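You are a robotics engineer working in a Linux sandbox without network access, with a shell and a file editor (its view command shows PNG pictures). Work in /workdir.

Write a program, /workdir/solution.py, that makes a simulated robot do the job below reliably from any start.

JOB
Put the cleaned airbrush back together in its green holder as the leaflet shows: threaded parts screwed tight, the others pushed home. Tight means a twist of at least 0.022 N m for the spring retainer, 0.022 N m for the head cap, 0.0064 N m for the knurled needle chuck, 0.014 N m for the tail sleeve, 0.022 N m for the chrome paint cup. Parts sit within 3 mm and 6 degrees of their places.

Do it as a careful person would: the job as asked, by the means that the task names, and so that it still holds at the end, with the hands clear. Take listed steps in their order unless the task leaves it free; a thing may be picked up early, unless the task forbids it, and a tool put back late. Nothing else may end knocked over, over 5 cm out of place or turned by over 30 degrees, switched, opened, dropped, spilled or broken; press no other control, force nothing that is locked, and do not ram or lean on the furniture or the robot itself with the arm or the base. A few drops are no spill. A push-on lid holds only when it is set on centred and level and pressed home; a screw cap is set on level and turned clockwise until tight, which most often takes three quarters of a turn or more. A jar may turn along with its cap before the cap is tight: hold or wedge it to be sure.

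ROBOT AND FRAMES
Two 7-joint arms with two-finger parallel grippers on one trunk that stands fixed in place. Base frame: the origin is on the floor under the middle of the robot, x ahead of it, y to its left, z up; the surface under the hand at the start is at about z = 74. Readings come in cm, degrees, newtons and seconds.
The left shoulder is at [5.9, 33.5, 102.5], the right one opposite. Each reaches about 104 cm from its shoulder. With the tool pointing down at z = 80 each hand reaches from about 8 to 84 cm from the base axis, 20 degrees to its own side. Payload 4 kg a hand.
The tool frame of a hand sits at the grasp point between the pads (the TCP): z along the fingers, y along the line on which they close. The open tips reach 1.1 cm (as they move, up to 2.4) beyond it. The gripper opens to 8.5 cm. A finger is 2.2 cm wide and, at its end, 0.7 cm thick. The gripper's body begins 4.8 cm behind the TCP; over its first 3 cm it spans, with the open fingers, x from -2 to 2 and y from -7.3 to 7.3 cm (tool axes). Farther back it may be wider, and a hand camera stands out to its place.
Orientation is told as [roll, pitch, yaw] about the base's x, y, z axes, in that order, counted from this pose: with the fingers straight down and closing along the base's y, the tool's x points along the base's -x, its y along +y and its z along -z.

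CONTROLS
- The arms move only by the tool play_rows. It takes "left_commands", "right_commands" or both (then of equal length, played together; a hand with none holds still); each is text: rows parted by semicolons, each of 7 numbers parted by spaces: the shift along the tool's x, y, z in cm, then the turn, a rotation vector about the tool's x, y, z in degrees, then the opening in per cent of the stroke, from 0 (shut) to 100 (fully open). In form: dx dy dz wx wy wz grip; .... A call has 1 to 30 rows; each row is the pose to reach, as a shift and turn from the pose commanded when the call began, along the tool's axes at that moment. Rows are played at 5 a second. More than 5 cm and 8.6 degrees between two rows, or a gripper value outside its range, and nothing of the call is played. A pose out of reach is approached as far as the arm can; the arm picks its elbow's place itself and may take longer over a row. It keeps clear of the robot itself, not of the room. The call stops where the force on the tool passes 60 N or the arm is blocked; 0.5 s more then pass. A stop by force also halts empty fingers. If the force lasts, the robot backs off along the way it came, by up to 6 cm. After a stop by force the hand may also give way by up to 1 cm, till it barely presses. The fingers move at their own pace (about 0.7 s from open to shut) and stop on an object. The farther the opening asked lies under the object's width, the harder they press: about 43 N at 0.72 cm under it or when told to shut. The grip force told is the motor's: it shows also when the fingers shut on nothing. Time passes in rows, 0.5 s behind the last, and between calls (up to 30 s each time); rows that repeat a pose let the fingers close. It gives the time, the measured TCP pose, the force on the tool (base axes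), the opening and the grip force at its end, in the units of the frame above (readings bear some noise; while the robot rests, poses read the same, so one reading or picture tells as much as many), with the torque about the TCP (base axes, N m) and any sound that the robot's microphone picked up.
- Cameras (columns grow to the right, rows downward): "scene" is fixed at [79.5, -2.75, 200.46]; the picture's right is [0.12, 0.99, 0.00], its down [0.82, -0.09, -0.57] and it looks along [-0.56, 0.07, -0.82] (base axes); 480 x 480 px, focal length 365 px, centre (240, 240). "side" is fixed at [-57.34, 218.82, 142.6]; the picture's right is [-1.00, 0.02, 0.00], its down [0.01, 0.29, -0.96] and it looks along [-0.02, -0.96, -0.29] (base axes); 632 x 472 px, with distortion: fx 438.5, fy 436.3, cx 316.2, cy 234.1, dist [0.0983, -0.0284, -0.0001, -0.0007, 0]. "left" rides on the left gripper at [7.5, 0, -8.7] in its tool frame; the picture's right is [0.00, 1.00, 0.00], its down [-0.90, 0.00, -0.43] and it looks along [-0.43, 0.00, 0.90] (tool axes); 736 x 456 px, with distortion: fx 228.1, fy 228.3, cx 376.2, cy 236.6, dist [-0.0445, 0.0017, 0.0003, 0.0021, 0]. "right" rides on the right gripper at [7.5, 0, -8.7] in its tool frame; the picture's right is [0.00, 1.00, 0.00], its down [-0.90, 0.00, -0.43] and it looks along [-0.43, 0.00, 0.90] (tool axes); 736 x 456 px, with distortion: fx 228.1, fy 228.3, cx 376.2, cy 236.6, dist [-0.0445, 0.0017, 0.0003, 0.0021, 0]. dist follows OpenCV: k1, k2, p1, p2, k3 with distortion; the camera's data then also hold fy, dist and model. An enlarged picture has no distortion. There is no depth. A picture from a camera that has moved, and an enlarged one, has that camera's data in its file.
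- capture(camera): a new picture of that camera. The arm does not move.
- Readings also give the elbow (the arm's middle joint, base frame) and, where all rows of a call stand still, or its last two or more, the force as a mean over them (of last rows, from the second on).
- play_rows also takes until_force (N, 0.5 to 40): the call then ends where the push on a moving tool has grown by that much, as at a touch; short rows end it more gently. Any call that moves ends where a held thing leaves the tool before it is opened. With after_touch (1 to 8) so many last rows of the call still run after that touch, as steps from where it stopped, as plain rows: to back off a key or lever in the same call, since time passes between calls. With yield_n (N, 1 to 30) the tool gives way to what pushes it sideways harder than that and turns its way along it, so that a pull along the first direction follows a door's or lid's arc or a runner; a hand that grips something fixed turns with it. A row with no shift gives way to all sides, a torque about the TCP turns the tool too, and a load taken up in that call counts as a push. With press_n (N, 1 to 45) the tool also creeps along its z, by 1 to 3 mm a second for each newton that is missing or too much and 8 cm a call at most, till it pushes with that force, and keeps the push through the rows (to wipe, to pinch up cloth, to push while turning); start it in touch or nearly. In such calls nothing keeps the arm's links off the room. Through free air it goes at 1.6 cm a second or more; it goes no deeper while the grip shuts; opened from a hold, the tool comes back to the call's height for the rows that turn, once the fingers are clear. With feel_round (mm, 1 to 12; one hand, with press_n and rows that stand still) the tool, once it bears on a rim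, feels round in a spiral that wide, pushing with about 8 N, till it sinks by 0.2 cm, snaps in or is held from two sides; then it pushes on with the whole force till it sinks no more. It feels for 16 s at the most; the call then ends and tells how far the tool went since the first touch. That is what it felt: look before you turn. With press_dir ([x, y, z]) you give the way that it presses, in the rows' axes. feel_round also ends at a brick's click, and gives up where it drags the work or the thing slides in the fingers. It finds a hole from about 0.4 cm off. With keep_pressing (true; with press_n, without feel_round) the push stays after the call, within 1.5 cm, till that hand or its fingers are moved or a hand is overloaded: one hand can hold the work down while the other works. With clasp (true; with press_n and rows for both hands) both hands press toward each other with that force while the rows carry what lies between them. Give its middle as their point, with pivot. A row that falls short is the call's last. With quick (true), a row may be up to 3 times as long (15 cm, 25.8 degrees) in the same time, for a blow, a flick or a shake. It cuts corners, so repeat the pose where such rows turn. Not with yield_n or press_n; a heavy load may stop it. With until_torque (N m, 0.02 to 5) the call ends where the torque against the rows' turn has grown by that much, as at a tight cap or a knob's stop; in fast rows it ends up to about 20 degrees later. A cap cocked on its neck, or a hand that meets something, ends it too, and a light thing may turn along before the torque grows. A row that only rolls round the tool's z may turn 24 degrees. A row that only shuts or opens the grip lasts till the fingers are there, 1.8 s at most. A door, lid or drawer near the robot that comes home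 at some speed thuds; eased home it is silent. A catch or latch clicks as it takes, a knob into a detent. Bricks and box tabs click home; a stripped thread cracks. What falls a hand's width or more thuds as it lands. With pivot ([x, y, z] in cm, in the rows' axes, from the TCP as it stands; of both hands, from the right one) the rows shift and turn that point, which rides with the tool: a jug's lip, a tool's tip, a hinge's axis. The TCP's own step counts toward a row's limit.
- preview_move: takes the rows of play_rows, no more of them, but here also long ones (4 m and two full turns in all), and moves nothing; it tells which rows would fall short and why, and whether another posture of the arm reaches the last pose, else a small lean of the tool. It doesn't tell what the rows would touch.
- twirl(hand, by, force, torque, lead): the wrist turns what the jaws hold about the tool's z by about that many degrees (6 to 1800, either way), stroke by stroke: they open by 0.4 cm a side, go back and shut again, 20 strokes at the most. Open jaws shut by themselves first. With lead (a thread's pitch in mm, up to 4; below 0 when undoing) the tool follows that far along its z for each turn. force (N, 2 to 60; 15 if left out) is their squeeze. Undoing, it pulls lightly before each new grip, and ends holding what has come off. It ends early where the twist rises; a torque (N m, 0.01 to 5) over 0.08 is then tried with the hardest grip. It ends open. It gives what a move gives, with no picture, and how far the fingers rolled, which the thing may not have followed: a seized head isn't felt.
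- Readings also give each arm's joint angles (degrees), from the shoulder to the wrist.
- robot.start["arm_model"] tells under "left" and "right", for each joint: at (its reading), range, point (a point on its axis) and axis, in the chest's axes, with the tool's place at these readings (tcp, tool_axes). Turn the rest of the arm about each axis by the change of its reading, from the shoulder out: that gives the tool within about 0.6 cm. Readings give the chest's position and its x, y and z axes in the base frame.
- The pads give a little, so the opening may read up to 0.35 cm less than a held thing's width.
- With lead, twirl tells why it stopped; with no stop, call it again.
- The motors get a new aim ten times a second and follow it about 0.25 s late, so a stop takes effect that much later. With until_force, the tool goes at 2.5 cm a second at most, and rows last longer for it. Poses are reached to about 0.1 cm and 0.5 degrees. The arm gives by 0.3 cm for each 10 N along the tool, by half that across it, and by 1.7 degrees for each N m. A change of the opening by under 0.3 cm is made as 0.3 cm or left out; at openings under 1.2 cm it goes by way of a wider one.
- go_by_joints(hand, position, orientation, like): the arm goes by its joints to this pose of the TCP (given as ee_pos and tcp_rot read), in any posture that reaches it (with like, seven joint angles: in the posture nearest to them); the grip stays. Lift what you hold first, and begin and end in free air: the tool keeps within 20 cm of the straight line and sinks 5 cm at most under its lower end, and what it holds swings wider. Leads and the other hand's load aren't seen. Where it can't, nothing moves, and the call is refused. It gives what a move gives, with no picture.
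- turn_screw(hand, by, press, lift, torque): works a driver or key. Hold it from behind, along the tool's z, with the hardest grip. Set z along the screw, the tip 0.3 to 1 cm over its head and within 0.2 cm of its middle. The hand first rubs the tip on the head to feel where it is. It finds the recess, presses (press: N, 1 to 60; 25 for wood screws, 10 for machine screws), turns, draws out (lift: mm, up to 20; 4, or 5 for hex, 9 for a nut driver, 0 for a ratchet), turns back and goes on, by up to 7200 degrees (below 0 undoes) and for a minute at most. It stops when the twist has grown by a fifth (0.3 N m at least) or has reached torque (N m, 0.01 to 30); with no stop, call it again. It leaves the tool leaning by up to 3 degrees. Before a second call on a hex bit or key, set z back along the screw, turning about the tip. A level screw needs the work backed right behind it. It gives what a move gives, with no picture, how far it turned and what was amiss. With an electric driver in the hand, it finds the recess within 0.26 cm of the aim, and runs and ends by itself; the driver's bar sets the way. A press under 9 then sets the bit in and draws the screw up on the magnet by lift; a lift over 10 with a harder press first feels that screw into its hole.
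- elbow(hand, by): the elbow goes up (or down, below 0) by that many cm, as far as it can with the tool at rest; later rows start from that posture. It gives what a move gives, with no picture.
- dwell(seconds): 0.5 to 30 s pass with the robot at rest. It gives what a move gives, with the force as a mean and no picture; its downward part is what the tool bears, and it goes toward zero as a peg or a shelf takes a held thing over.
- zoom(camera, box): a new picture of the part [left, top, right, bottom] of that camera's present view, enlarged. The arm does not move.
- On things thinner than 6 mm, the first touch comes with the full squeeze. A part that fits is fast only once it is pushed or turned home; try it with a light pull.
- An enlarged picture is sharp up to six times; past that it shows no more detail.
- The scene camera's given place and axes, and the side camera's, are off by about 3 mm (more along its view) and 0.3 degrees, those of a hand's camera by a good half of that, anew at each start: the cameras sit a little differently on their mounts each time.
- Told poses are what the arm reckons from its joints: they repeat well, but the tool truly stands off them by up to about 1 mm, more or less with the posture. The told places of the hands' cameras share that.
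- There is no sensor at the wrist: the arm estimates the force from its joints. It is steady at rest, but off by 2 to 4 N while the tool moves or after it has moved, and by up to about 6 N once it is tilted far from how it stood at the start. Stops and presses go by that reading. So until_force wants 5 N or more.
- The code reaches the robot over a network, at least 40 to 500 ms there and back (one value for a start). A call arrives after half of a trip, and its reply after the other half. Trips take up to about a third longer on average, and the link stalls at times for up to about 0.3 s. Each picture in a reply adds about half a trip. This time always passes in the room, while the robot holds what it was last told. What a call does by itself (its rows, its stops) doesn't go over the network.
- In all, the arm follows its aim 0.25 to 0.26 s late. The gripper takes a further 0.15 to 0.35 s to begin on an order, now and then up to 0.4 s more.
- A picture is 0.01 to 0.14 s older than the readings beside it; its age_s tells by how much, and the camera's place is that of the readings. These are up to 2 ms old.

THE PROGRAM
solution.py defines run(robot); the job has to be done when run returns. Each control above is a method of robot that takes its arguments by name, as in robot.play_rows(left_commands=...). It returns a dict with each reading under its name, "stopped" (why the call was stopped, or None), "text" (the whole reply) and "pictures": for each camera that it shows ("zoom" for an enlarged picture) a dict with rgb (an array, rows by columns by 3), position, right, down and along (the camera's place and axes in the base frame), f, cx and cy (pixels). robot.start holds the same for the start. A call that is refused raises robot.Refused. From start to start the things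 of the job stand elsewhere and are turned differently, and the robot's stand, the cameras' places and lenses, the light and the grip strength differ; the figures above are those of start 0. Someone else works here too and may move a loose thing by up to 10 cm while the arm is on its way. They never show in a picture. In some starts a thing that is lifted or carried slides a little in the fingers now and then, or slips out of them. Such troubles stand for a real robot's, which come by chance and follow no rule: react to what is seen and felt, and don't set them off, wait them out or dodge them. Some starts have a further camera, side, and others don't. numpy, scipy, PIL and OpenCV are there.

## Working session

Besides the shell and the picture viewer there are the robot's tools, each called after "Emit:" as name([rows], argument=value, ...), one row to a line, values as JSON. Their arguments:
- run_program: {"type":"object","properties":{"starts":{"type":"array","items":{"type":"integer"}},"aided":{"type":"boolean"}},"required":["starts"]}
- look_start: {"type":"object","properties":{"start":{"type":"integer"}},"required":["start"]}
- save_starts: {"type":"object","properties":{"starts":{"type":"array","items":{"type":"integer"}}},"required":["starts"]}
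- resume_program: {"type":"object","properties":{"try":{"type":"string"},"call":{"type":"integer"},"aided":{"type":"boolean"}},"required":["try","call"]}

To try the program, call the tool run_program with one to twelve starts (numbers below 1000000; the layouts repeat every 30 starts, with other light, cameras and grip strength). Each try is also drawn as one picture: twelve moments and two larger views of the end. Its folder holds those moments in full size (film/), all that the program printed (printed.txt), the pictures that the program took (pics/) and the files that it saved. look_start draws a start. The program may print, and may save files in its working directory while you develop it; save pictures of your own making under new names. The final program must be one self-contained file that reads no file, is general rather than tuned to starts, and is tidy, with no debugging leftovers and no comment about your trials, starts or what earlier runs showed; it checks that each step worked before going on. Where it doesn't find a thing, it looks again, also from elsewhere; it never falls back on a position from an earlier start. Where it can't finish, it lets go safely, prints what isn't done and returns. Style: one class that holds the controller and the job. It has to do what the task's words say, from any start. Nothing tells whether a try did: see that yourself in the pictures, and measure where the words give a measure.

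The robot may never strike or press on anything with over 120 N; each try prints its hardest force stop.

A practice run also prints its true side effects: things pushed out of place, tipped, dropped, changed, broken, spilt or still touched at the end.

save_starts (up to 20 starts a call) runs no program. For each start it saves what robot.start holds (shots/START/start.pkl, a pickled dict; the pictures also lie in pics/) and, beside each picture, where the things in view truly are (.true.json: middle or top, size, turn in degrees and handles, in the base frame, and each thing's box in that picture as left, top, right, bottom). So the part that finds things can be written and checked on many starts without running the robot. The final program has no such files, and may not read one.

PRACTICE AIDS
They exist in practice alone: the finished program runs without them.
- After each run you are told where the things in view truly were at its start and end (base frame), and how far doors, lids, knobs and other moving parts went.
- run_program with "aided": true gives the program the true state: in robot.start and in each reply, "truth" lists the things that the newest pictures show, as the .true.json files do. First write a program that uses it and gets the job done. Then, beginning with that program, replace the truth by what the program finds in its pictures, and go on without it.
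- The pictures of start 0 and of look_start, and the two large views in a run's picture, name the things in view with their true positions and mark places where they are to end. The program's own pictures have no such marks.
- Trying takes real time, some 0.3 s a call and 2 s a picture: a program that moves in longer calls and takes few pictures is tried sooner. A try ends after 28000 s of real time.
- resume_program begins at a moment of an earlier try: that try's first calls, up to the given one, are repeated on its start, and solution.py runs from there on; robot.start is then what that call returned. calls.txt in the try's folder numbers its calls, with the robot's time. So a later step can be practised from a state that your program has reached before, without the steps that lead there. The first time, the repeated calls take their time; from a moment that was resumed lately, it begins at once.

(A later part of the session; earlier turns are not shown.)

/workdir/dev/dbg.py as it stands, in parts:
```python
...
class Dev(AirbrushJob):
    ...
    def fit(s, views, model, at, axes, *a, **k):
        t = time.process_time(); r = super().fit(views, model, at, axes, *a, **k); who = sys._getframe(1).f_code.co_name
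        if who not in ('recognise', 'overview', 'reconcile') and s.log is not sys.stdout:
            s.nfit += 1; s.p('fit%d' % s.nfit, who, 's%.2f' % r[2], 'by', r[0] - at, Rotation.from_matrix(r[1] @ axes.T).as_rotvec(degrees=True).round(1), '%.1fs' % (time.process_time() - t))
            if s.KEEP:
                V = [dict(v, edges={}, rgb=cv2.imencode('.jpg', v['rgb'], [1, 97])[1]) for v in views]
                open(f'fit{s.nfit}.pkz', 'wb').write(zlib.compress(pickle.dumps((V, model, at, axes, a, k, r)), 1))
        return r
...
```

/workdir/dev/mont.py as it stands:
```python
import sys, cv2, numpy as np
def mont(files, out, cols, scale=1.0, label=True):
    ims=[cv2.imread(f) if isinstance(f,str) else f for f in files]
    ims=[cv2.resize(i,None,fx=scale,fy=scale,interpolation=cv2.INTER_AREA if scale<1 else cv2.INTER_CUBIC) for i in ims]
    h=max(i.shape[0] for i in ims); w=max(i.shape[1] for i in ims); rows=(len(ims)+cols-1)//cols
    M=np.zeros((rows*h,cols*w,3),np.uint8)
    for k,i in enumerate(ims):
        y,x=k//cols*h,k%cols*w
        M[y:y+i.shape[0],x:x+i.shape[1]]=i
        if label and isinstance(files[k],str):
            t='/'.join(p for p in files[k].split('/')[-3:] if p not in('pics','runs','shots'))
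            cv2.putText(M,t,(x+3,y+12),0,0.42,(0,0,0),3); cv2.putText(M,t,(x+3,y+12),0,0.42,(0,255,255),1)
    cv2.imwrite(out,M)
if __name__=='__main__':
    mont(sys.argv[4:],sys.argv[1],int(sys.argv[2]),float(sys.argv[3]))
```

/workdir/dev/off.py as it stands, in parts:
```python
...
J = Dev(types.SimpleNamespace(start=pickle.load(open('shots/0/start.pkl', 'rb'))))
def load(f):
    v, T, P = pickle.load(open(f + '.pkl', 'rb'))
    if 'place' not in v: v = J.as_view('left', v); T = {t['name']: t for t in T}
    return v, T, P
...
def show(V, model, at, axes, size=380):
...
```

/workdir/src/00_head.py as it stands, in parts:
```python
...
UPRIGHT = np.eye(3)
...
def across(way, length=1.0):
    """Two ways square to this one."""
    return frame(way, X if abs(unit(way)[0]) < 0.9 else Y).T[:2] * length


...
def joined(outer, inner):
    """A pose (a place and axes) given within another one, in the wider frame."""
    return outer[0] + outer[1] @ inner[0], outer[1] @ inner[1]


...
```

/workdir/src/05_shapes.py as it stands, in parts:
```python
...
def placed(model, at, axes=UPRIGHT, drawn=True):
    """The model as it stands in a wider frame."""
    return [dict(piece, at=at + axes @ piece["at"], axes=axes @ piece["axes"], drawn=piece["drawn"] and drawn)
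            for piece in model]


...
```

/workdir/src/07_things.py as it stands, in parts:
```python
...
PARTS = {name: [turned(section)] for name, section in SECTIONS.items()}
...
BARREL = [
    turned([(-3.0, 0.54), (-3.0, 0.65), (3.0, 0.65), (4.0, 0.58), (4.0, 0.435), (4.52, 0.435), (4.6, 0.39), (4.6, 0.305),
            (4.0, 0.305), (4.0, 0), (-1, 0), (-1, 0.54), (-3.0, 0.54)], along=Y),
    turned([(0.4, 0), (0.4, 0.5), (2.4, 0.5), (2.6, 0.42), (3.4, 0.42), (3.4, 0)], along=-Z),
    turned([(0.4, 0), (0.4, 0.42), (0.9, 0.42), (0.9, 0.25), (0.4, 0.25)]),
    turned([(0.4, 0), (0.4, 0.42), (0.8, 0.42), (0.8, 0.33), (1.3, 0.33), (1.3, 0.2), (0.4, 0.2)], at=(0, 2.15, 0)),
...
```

View /workdir/v/a.png

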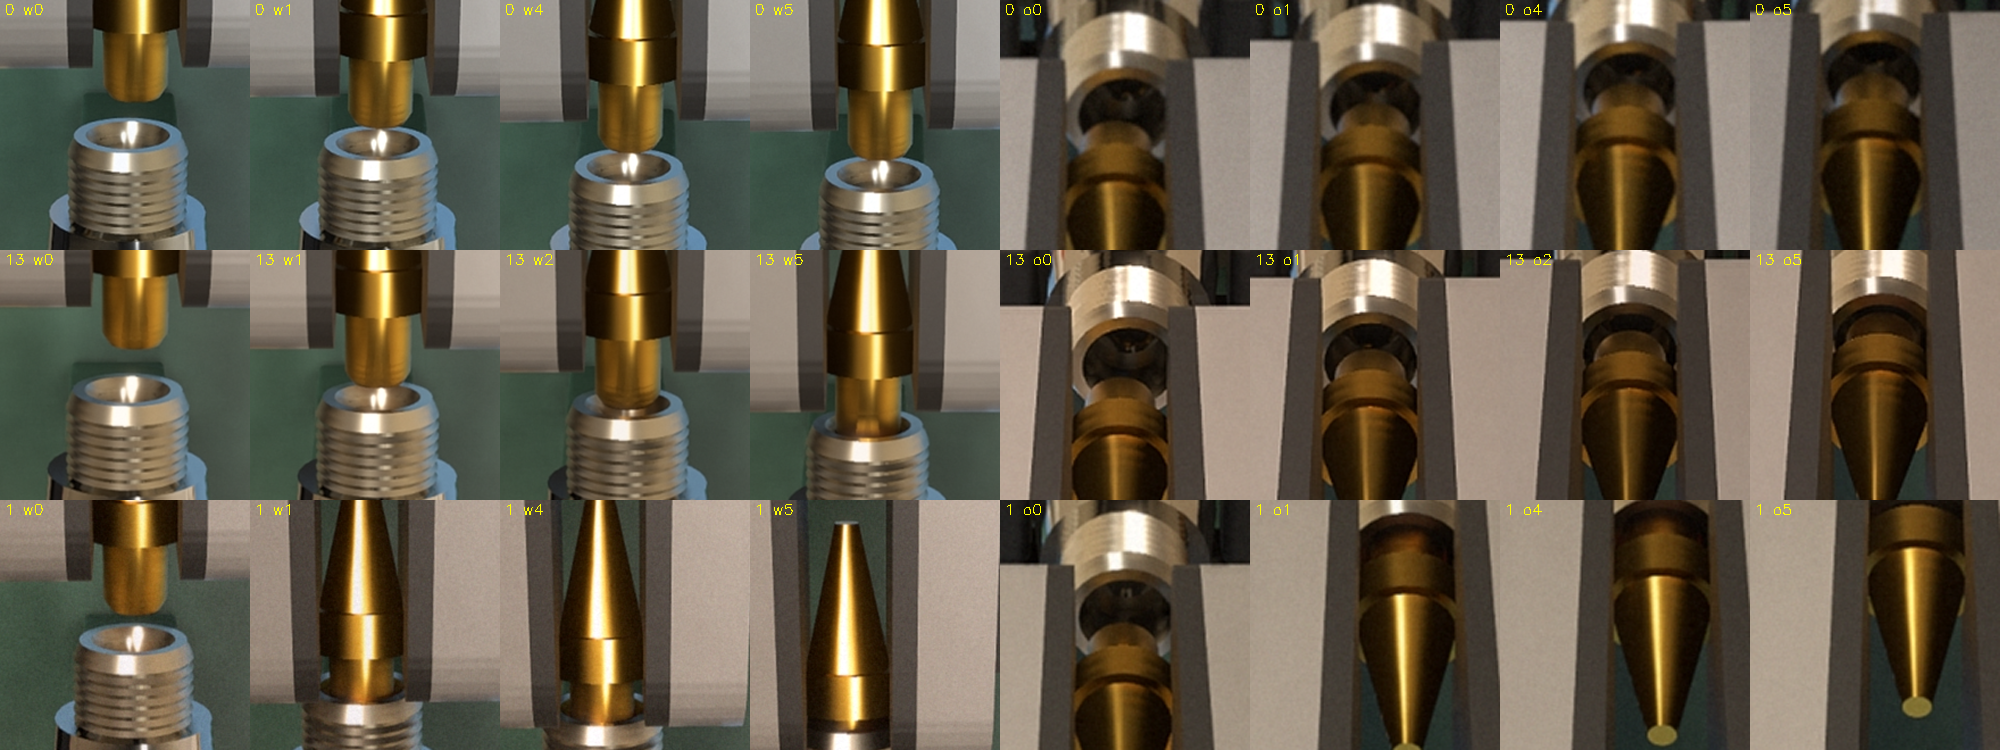

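```bash
cd /workdir; cat > /tmp/v2.py <<'E'
exec(open('/workdir/dev/off.py').read())
import re
ims = []
for n, ks in ((0, (0, 1, 4)), (13, (0, 1, 2, 4)), (7, (0, 1)), (10, (0, 1)), (18, (0, 1)), (3, (0, 1)), (1, (0,))):
    c = re.findall(r'#(\d+) == state enter', open(f'runs/056_start{n}/log.txt').read())[0]
    J.__dict__.update(pickle.load(open(f'runs/056_start{n}/state_{c}.pkl', 'rb')))
    B = J.barrel; mouth = B[0] + B[1] @ [0, 4.6, 0]
    for k in ks:
        rows, rhs, sc = [], [], []
        for cam in 'wo':
            v, T, P = pickle.load(open(f'runs/056_start{n}/{cam}{k}.pkl', 'rb'))
            N = joined(P['left'], J.holding['left'][1]); ways = across(mouth - v['place'], 1.0)
            vb = dict(v, near=(mouth, 0.75), hiding=v['hiding'] + placed(PARTS['nozzle'], *N, False))
            b, _, sb = J.fit([vb], BARREL, *B, ways * 0.45)
            d = b - B[0]; N0 = N[0] + (d if cam == 'w' else 0)
            vn = dict(v, near=(N0, 1.0), hiding=placed(v['hiding'], d * (cam == 'w')))
            p, _, sn = J.fit([vn], PARTS['nozzle'], N0, N[1], ways * 0.25)
            rel = p - (mouth + d); rows += list(ways @ B[1]); rhs += list(ways @ rel); sc += [sb, sn]
            if k == 1 and n in (0, 13, 7, 18):
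                im = show([dict(v, near=(mouth + d, 1.0))], placed(BARREL, b, B[1]) + placed(PARTS['nozzle'], p, N[1]), np.zeros(3), UPRIGHT)[0]; ims.append(im)
        x, res = np.linalg.lstsq(np.array(rows), np.array(rhs), rcond=None)[:2]
        print(n, k, 'seen', x.round(3), 'res %.3f' % np.sqrt(res[0]), 'believed', ((N[0] - mouth) @ B[1]).round(3), np.round(sc, 2))
mont(ims, 'v/a.png', 4)
E
python3 /tmp/v2.py
```

```text
0 0 seen [ 0.05  0.31 -0.01] res 0.003 believed [ 0.06  0.33 -0.01] [0.77 0.46 0.64 0.63]
0 1 seen [ 0.03  0.17 -0.01] res 0.003 believed [ 0.02  0.11 -0.02] [0.74 0.4  0.58 0.59]
0 4 seen [ 0.03  0.11 -0.18] res 0.001 believed [ 0.   -0.05  0.05] [0.76 0.61 0.34 0.61]
13 0 seen [ 0.05  0.34 -0.05] res 0.001 believed [0.04 0.35 0.02] [0.71 0.5  0.73 0.66]
13 1 seen [0.   0.13 0.  ] res 0.002 believed [0.02 0.05 0.05] [0.62 0.42 0.8  0.69]
13 2 seen [0.01 0.22 0.14] res 0.011 believed [-0.01 -0.09  0.07] [0.4  0.66 0.79 0.69]
13 4 seen [ 0.01 -0.08  0.  ] res 0.006 believed [ 0.02 -0.21  0.07] [0.61 0.5  0.79 0.75]
7 0 seen [ 0.03  0.26 -0.06] res 0.054 believed [ 0.05  0.3  -0.04] [0.39 0.32 0.68 0.69]
7 1 seen [-0.05  0.08 -0.25] res 0.087 believed [ 0.05  0.01 -0.01] [0.44 0.32 0.34 0.5 ]
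10 0 seen [ 0.05  0.26 -0.03] res 0.006 believed [ 0.04  0.31 -0.01] [0.81 0.48 0.7  0.71]
10 1 seen [ 0.04  0.09 -0.24] res 0.031 believed [ 0.02 -0.07  0.04] [0.75 0.6  0.4  0.57]
18 0 seen [ 0.04  0.31 -0.01] res 0.003 believed [ 0.02  0.34 -0.02] [0.76 0.48 0.66 0.69]
18 1 seen [ 0.01  0.08 -0.07] res 0.004 believed [ 0.02 -0.09 -0.02] [0.69 0.53 0.67 0.45]
3 0 seen [-0.    0.3  -0.01] res 0.003 believed [-0.02  0.32  0.  ] [0.71 0.47 0.64 0.68]
3 1 seen [ 0.11 -0.71 -0.2 ] res 0.153 believed [-0.02 -0.6   0.06] [0.55 0.29 0.74 0.41]
1 0 seen [ 0.    0.24 -0.02] res 0.024 believed [-0.01  0.38  0.  ] [0.65 0.4  0.63 0.61]
```

View /workdir/v/a.png

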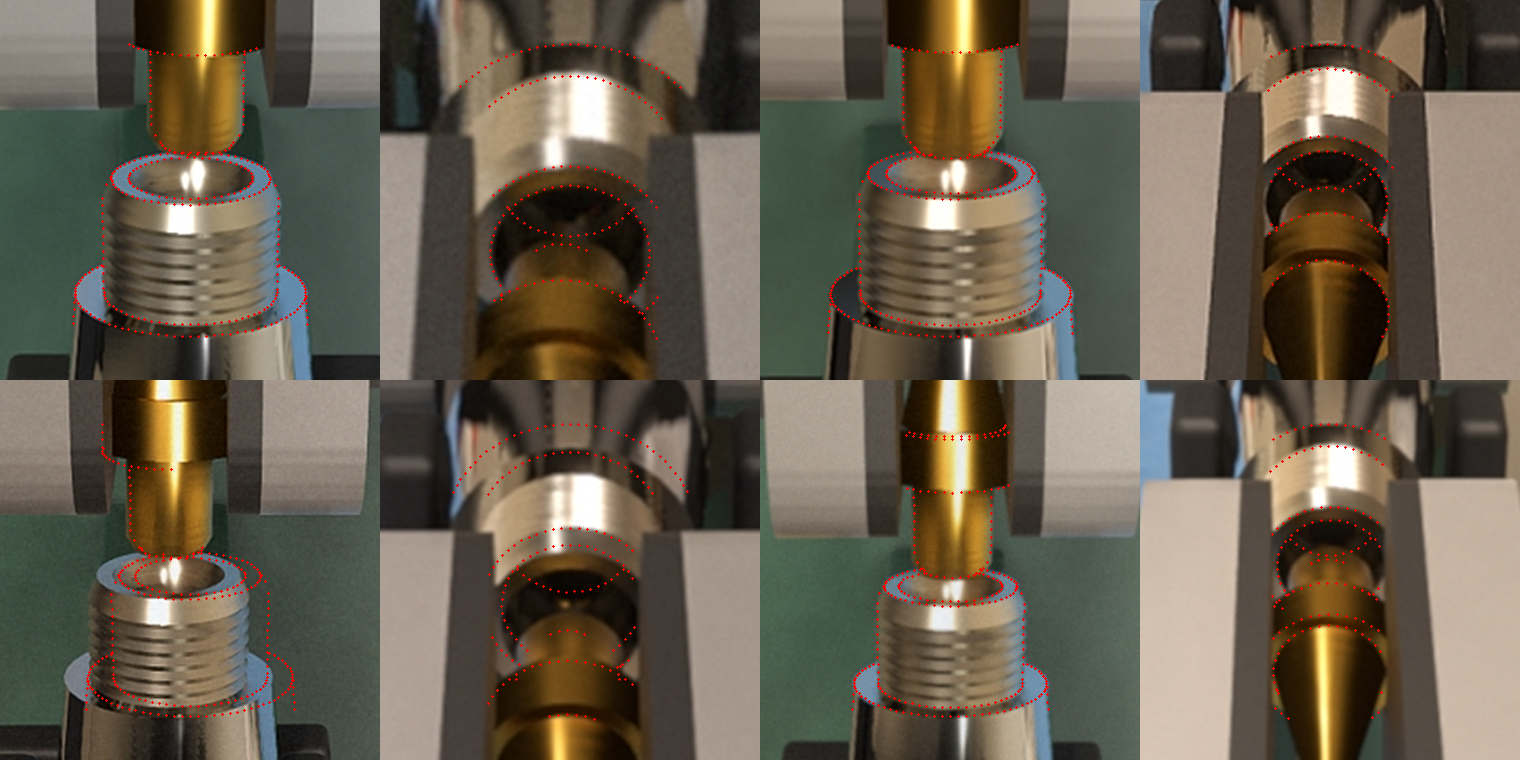

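```bash
cd /workdir; wc -l src/*.py; cat src/00_head.py src/05_shapes.py src/07_things.py
```

```text
   95 src/00_head.py
   79 src/05_shapes.py
  142 src/07_things.py
  307 src/10_motion.py
  160 src/20_vision.py
  234 src/30_survey.py
  298 src/40_handling.py
  126 src/50_holder.py
  251 src/60_parts.py
   72 src/70_job.py
 1764 total
"""Puts the airbrush back together in its holder, in the order of the leaflet.

Lengths are in cm, angles in degrees and forces in N; places are in the base
frame unless a name or comment says otherwise.
"""
import warnings

import cv2
import numpy as np
from scipy import ndimage, optimize, spatial
from scipy.spatial.transform import Rotation

X, Y, Z = np.eye(3)
HANDS = ("left", "right")
OTHER = {"left": "right", "right": "left"}
SIDE = {"left": 1, "right": -1}
TOOL_DOWN = np.diag([-1.0, 1.0, -1.0])
STROKE = 8.5
ATTEMPTS = 9
ELBOW_ROOM = 56
MAST_AT = -4
CAMERA_AT = np.array([7.5, 0.0, -8.7])
CAMERA_AXES = np.array([[0.0, 1.0, 0.0], [-0.9026, 0.0, -0.4305], [-0.4305, 0.0, 0.9026]]).T

TABLE_TOP = 74.0
BOARD_TOP = 74.9
CLEAR_HEIGHT = 93.0
UPRIGHT = np.eye(3)


class Trouble(Exception):
    """A step did not work out."""


class Missed(Trouble):
    """The fingers have shut on nothing."""


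def unit(v):
    v = np.asarray(v, float)
    return v / np.linalg.norm(v)


def turn(axis, degrees):
    return Rotation.from_rotvec(unit(axis) * degrees, degrees=True).as_matrix()


def frame(z, x):
    """The axes whose z is the one given and whose x lies nearest to the one given."""
    z = unit(z)
    x = unit(np.asarray(x, float) - z * np.dot(x, z))
    return np.stack([x, np.cross(z, x), z], axis=1)


def angle_between(a, b):
    return float(np.degrees(np.arccos(np.clip(unit(a) @ unit(b), -1, 1))))


def heading(way):
    return float(np.degrees(np.arctan2(way[1], way[0])) % 360)


def across(way, length=1.0):
    """Two ways square to this one."""
    return frame(way, X if abs(unit(way)[0]) < 0.9 else Y).T[:2] * length


def spun(rotation):
    return Rotation.from_rotvec(rotation, degrees=True).as_matrix()


def lattice(ways, counts):
    """Even steps along each of the ways, that many to either side."""
    spans = [np.linspace(-1, 1, 2 * int(count) + 1) for count in counts]
    return np.stack(np.meshgrid(*spans), axis=-1).reshape(-1, len(ways)) @ ways if spans else np.zeros((1, 3))


def joined(outer, inner):
    """A pose (a place and axes) given within another one, in the wider frame."""
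    return outer[0] + outer[1] @ inner[0], outer[1] @ inner[1]


def undone(pose):
    return -pose[1].T @ pose[0], pose[1].T


def within(outer, pose):
    """A pose as it stands within another one."""
    return joined(undone(outer), pose)


def tip_reach(width):
    """How far the finger tips stand beyond the TCP at this opening."""
    return np.sqrt(5.7 ** 2 - (width / 2 - 0.535) ** 2) - 3.28


# ------------------------------------------------------------------------ shapes
# A model is a list of pieces in a thing's own axes. A turned piece is given by
# its section, as (height, radius) corners; a block by its middle and its size.

def turned(section, at=(0, 0, 0), along=Z, drawn=True):
    section = np.array(section, float)
    low = section[:, 0].min()
    solid = np.zeros((round(np.ptp(section[:, 0]) * 100) + 3, round(section[:, 1].max() * 100) + 3), np.uint8)
    cv2.fillPoly(solid, [np.round((section - [low, 0])[:, ::-1] * 100 + [0, 1]).astype(np.int32)], 1)
    solid = cv2.erode(solid, np.ones((3, 3), np.uint8), borderType=cv2.BORDER_REPLICATE)
    axes = frame(along, X if abs(along[0]) < 0.9 else Y)
    return dict(section=section, solid=solid, low=low, at=np.array(at, float), axes=axes, drawn=drawn)


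def block(at, size, drawn=True):
    return dict(half=np.array(size) / 2, at=np.array(at, float), axes=UPRIGHT, drawn=drawn)


def placed(model, at, axes=UPRIGHT, drawn=True):
    """The model as it stands in a wider frame."""
    return [dict(piece, at=at + axes @ piece["at"], axes=axes @ piece["axes"], drawn=piece["drawn"] and drawn)
            for piece in model]


def inside(piece, points):
    local = (points - piece["at"]) @ piece["axes"]
    if "half" in piece:
        return np.all(np.abs(local) < piece["half"] - 0.015, axis=-1)
    rows, columns = piece["solid"].shape
    row = np.clip(np.round((local[..., 2] - piece["low"]) * 100 + 1), 0, rows - 1).astype(int)
    column = np.minimum(np.round(np.hypot(local[..., 0], local[..., 1]) * 100), columns - 1).astype(int)
    return piece["solid"][row, column] > 0


def dotted(start, end, spacing):
    count = int(round(np.linalg.norm(end - start) / spacing))
    shares = (np.arange(count)[:, None] + 0.5) / max(count, 1)
    return start + (end - start) * shares, np.tile(end - start, (count, 1))


def piece_edges(piece, eye, spacing):
    """Points on the rims and outlines of a piece, and the ways they run."""
    lines, axes = [], piece["axes"]
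    if "half" in piece:
        for k in range(3):
            for signs in ((1, 1, 1), (1, 1, -1), (1, -1, 1), (1, -1, -1)):
                end = piece["half"] * np.roll(signs, k)
                lines.append(dotted(end * np.roll((-1, 1, 1), k), end, spacing))
    else:
        axes = frame(axes[:, 2], eye - piece["at"] + 1e-4)
        aside, _, above = (eye - piece["at"]) @ axes
        section = piece["section"]
        for (h0, r0), (h1, r1) in zip(section, section[1:]):
            cosine = (r0 + (r1 - r0) / (h1 - h0) * (above - h0)) / aside if h1 > h0 else 1
            for sine in np.sqrt(max(0, 1 - cosine ** 2)) * np.array([-1, 1]) if abs(cosine) < 0.97 else []:
                lines.append(dotted(np.array([r0 * cosine, r0 * sine, h0]), np.array([r1 * cosine, r1 * sine, h1]), spacing))
        for before, (h, r), after in zip(section, section[1:], section[2:]):
            if r > 0 and angle_between(np.array([h, r]) - before, after - [h, r]) > 42:
                t = np.linspace(0, 2 * np.pi, max(8, int(2 * np.pi * r / spacing)), endpoint=False)
                lines.append((np.c_[r * np.cos(t), r * np.sin(t), np.full_like(t, h)], np.c_[-np.sin(t), np.cos(t), 0 * t]))
    points, ways = (np.concatenate(column) for column in zip(*lines))
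    return piece["at"] + points @ axes.T, ways @ axes.T / np.linalg.norm(ways, axis=1, keepdims=True)


def visible_edges(model, eye, spacing):
    edges = [piece_edges(piece, eye, spacing) for piece in model if piece["drawn"]]
    points, ways = (np.concatenate(column) for column in zip(*edges))
    sight = (eye - points) / np.linalg.norm(eye - points, axis=1, keepdims=True)
    probes = points[:, None] + sight[:, None] * np.geomspace(0.04, 12, 44)[:, None]
    seen = ~np.any([inside(piece, probes).any(axis=1) for piece in model], axis=0)
    return points[seen], ways[seen]


def skin(model, spacing=0.3):
    """Points spread over the outside of a model."""
    eyes = [20 * unit(way) for way in ((1, 0, 0.1), (0, 1, 0.1), (0.1, 0, 1))]
    return np.concatenate([piece_edges(piece, piece["at"] + eye, spacing)[0] for piece in model for eye in eyes])

# ------------------------------------------------------------------------ things
# A part's origin is the middle of its leading end, and its z runs back from there.

SECTIONS = {
    "trigger": [(0, 0), (0, 0.2), (0.75, 0.2), (0.75, 0.36), (1.6, 0.36), (1.6, 0.6), (2.0, 0.6), (2.0, 0)],
    "tube": [(0, 0), (0, 0.44), (0.5, 0.44), (0.5, 0.23), (4.4, 0.23), (4.4, 0.15), (3.4, 0.15), (3.4, 0)],
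    "spring": [(0, 0.28), (0, 0.41), (1.4, 0.41), (1.4, 0.28), (0, 0.28)],
    "retainer": [(0, 0.28), (0, 0.46), (0.55, 0.46), (0.55, 0.66), (1.1, 0.66), (1.1, 0.44), (1.6, 0.44), (1.6, 0.28), (0, 0.28)],
    "nozzle": [(0, 0), (0, 0.17), (0.08, 0.225), (0.55, 0.225), (0.55, 0.37), (0.85, 0.37), (0.85, 0.3), (1.8, 0.085), (1.8, 0)],
    "cap": [(0, 0.48), (0, 0.66), (0.95, 0.66), (1.85, 0.46), (2.3, 0.46), (2.3, 0.35), (1.3, 0.35), (0, 0.48)],
    "needle": [(0, 0), (0, 0.02), (1.2, 0.07), (11.9, 0.07), (11.9, 0)],
    "chuck": [(0, 0.26), (0, 0.44), (0.7, 0.44), (1.2, 0.33), (1.2, 0.11), (0.7, 0.11), (0.7, 0.26), (0, 0.26)],
    "tail": [(0, 0.48), (0, 0.66), (2.0, 0.66), (5.35, 0.41), (5.7, 0.2), (5.7, 0), (3, 0), (3, 0.48), (0, 0.48)],
    "cup": [(0, 0.36), (0, 0.54), (0.7, 0.54), (1.88, 1.31), (3.4, 1.31), (3.4, 1.21), (1.88, 1.21), (0.7, 0.36), (0, 0.36)],
    "lid": [(0, 0), (0, 1.15), (0.55, 1.15), (0.55, 1.4), (0.8, 1.4), (0.95, 0.6), (1.8, 0.6), (1.8, 0)],
}
PARTS = {name: [turned(section)] for name, section in SECTIONS.items()}
COIL_PITCH = 0.29

# On the board: where a part stands (from the board's middle and top), and its stand's radii and height.
STANDS = {
    "trigger": ((-9.5, -11.5, 1.2), 0.5, 0.25, 1.8),
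    "tube": ((-2.5, -11.5, 0), 0.88, 0.48, 1.2),
    "spring": ((4.5, -11.5, 1.4), 0.46, 0.2, 1.4),
    "retainer": ((-9.5, -18.5, 1.15), 0.7, 0.5, 1.72),
    "chuck": ((-2.5, -18.5, 1.6), 0.44, 0.2, 1.6),
    "tail": ((4.5, -18.5, 0), 0, 0, 0),
    "needle": ((-2.5, -25.4, 0), 0.5, 0.11, 4.5),
    "nozzle": ((-6.0, 11.5, 1.45), 0.41, 0.25, 2.0),
    "cap": ((2.0, 11.5, 1.2), 0.65, 0.3, 1.2),
}

# On the barrel, in the leaflet's order: where a part ends up, the way it stands out, and how far it goes in.
SEATS = {
    "trigger": (0.25 * Z, Z, 0.65),
    "tube": (-0.4 * Y, -Y, 2.6),
    "spring": (-2.35 * Y, -Y, 2.45),
    "retainer": (-2.45 * Y, -Y, 2.35),
    "nozzle": (4.05 * Y, Y, 0.55),
    "cap": (4.0 * Y, Y, 1.85),
    "needle": (5.6 * Y, -Y, 10.4),
    "chuck": (-4.15 * Y, -Y, 2.15),
    "tail": (-3.55 * Y, -Y, 2.75),
    "cup": (2.15 * Y + 0.8 * Z, Z, 0.5),
    "lid": (2.15 * Y + 3.65 * Z, Z, 0.55),
}

# The rearmost place of the airbrush that is stout enough to show well.
TUBE_END = np.array([0.0, -4.8, 0.0])

# The twist that the threaded parts get (N m): well over what counts as tight.
TWISTS = {"retainer": 0.04, "cap": 0.04, "chuck": 0.014, "tail": 0.028, "cup": 0.04}

# How near to its leading end the finger tips come on a part held from behind, and how far
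# from that end the pads reach on a part held by its front.
GRIPS = {
    "trigger": (1.1, 1.0), "tube": (3.2, 2.9), "spring": (0.8, 0.6), "retainer": (0.65, 0.5),
    "nozzle": (0.45, 0.35), "cap": (0.48, 0.4), "needle": (10.9, 5.0), "chuck": (0.25, 0.3),
    "tail": (0.7, 0.65), "cup": (1.9, 0.65), "lid": (0.95, 0.9),
}
FIRST_NEEDLE_GRIP = 6.8

# How far from upright a loose part may come to rest.
RESTING_TILTS = dict.fromkeys(SECTIONS, (0, 90, 180)) | dict(
    trigger=(76, 180), tube=(0, 93), nozzle=(0, 76, 104), needle=(90,), tail=(0, 92), cup=(0, 69, 94, 180), lid=(0, 18, 40, 65, 90, 128, 155, 180))


def length_of(name):
    return max(height for height, _ in SECTIONS[name])


def girth(name, low, high):
    """A part's greatest width between two heights."""
    solid = PARTS[name][0]["solid"][max(0, int(low * 100)):int(high * 100)]
    return (np.flatnonzero(solid.any(axis=0)).max() + 1) / 50


def ring(outer, inner, height, at=(0, 0, 0)):
    return turned([(0, inner), (0, outer), (height, outer), (height, inner), (0, inner)], at)


def stand_of(name):
    """A part's stand, in the part's axes."""
    place, outer, inner, height = STANDS[name]
    return [ring(outer, inner, height, (0, 0, -place[2]))] if height else []


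# The barrel's origin is where its stem meets its axis; y points to its front and z up.
BARREL = [
    turned([(-3.0, 0.54), (-3.0, 0.65), (3.0, 0.65), (4.0, 0.58), (4.0, 0.435), (4.52, 0.435), (4.6, 0.39), (4.6, 0.305),
            (4.0, 0.305), (4.0, 0), (-1, 0), (-1, 0.54), (-3.0, 0.54)], along=Y),
    turned([(0.4, 0), (0.4, 0.5), (2.4, 0.5), (2.6, 0.42), (3.4, 0.42), (3.4, 0)], along=-Z),
    turned([(0.4, 0), (0.4, 0.42), (0.9, 0.42), (0.9, 0.25), (0.4, 0.25)]),
    turned([(0.4, 0), (0.4, 0.42), (0.8, 0.42), (0.8, 0.33), (1.3, 0.33), (1.3, 0.2), (0.4, 0.2)], at=(0, 2.15, 0)),
]

# The holder's origin is under its socket, on what it stands on; its axes are those of the barrel in it.
FOOT_SIZE = np.array([7.5, 10.9, 1.46])
HOLDER = [
    block(FOOT_SIZE * Z / 2, FOOT_SIZE),
    turned([(1.6, 0.73), (1.6, 1.0), (5.56, 1.0), (5.56, 0.73), (1.6, 0.73)]),
    *(block((0, y, 3.96), (1.0, 0.56, 4.72)) for y in (-1.93, 2.82)),
    *(block((0, y, 6.42), (2.08, 0.56, 0.2)) for y in (-1.93, 2.82)),
    *(block((x, y, 6.9), (0.3, 0.56, 0.76)) for y in (-1.93, 2.82) for x in (-0.89, 0.89)),
]
BARREL_HEIGHT = 7.15

MODELS = dict(PARTS, barrel=BARREL, holder=HOLDER)

# The least agreement of a model with the pictures that counts as seeing the thing.
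CLEAR = dict.fromkeys(PARTS, 0.42) | dict(barrel=0.36, holder=0.42)

# The board's origin is the middle of its top; x points away from the robot and y along it.
MAT_MIDDLE, MAT_SIZE = np.array([-1.93, -3.35, 0]), np.array([21.8, 52.7, 0.002])
BOARD_SIZE = np.array([28.0, 72.0])
LABEL_MIDDLE, LABEL_SIZE = np.array([-12.7, 29.8]), np.array([2.2, 10.6])
FIXTURES = [ring(1.0, 0.58, 0.3, (-6, 19, 0)), ring(1.5, 1.22, 1.06, (2, 19, 0)),
            *(piece for name in STANDS for piece in placed(stand_of(name), np.array(STANDS[name][0])))]

# Places on the board: where the barrel goes into the holder, and where level hands reach both its ends.
# There the holder stands a little askew, which keeps the right wrist off the stands.
LOADING_PLACES, WORK_PLACE, WORK_SKEW = [(7.0, 0.0), (-8.5, 0.0)], (-11.7, 9.0), -4.0
PARKING = [(5, 27), (0, 31), (9, 32), (10, 24), (6, -31), (11, -25)]
SPARE_PLACES = [(2, 0), (8, 3), (8, -4), (-4, 0)]
LEAFLET_FOOT, LEAFLET_LEAN = 15.5, 0.6


def pad_faces(width):
    """The sides of the finger pads that face the hand's camera, in the tool's axes."""
    return [block((1.1, side * (width / 2 + 0.415), tip_reach(width) - 2.045), (0.002, 0.51, 3.41)) for side in (-1, 1)]


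def fingers(width):
    """The fingers, as far as they hide other things, in the tool's axes."""
    tip = tip_reach(width)
    return [block((0, side * (width / 2 + y), tip - z), size, drawn=False) for side in (-1, 1)
            for y, z, size in ((0.34, 2.45, (2.3, 0.8, 4.9)), (1.0, 4.0, (2.0, 1.0, 6.0)), (2.0, 6.0, (3.2, 2.5, 4.0)))]


# The hand behind its fingers: the knuckles, the body with the camera, and the wrist.
HAND_BODY = [block((0, 0, -6.4), (4.0, 14.0, 3.2)), block((2.05, 0, -10.0), (14.9, 7.5, 5.0)), block((0, 0, -20), (8.0, 8.0, 16.0))]
BODY_CORNERS = np.concatenate([piece["at"] + lattice(np.diag(piece["half"]), (1, 1, 1)) for piece in HAND_BODY])
```

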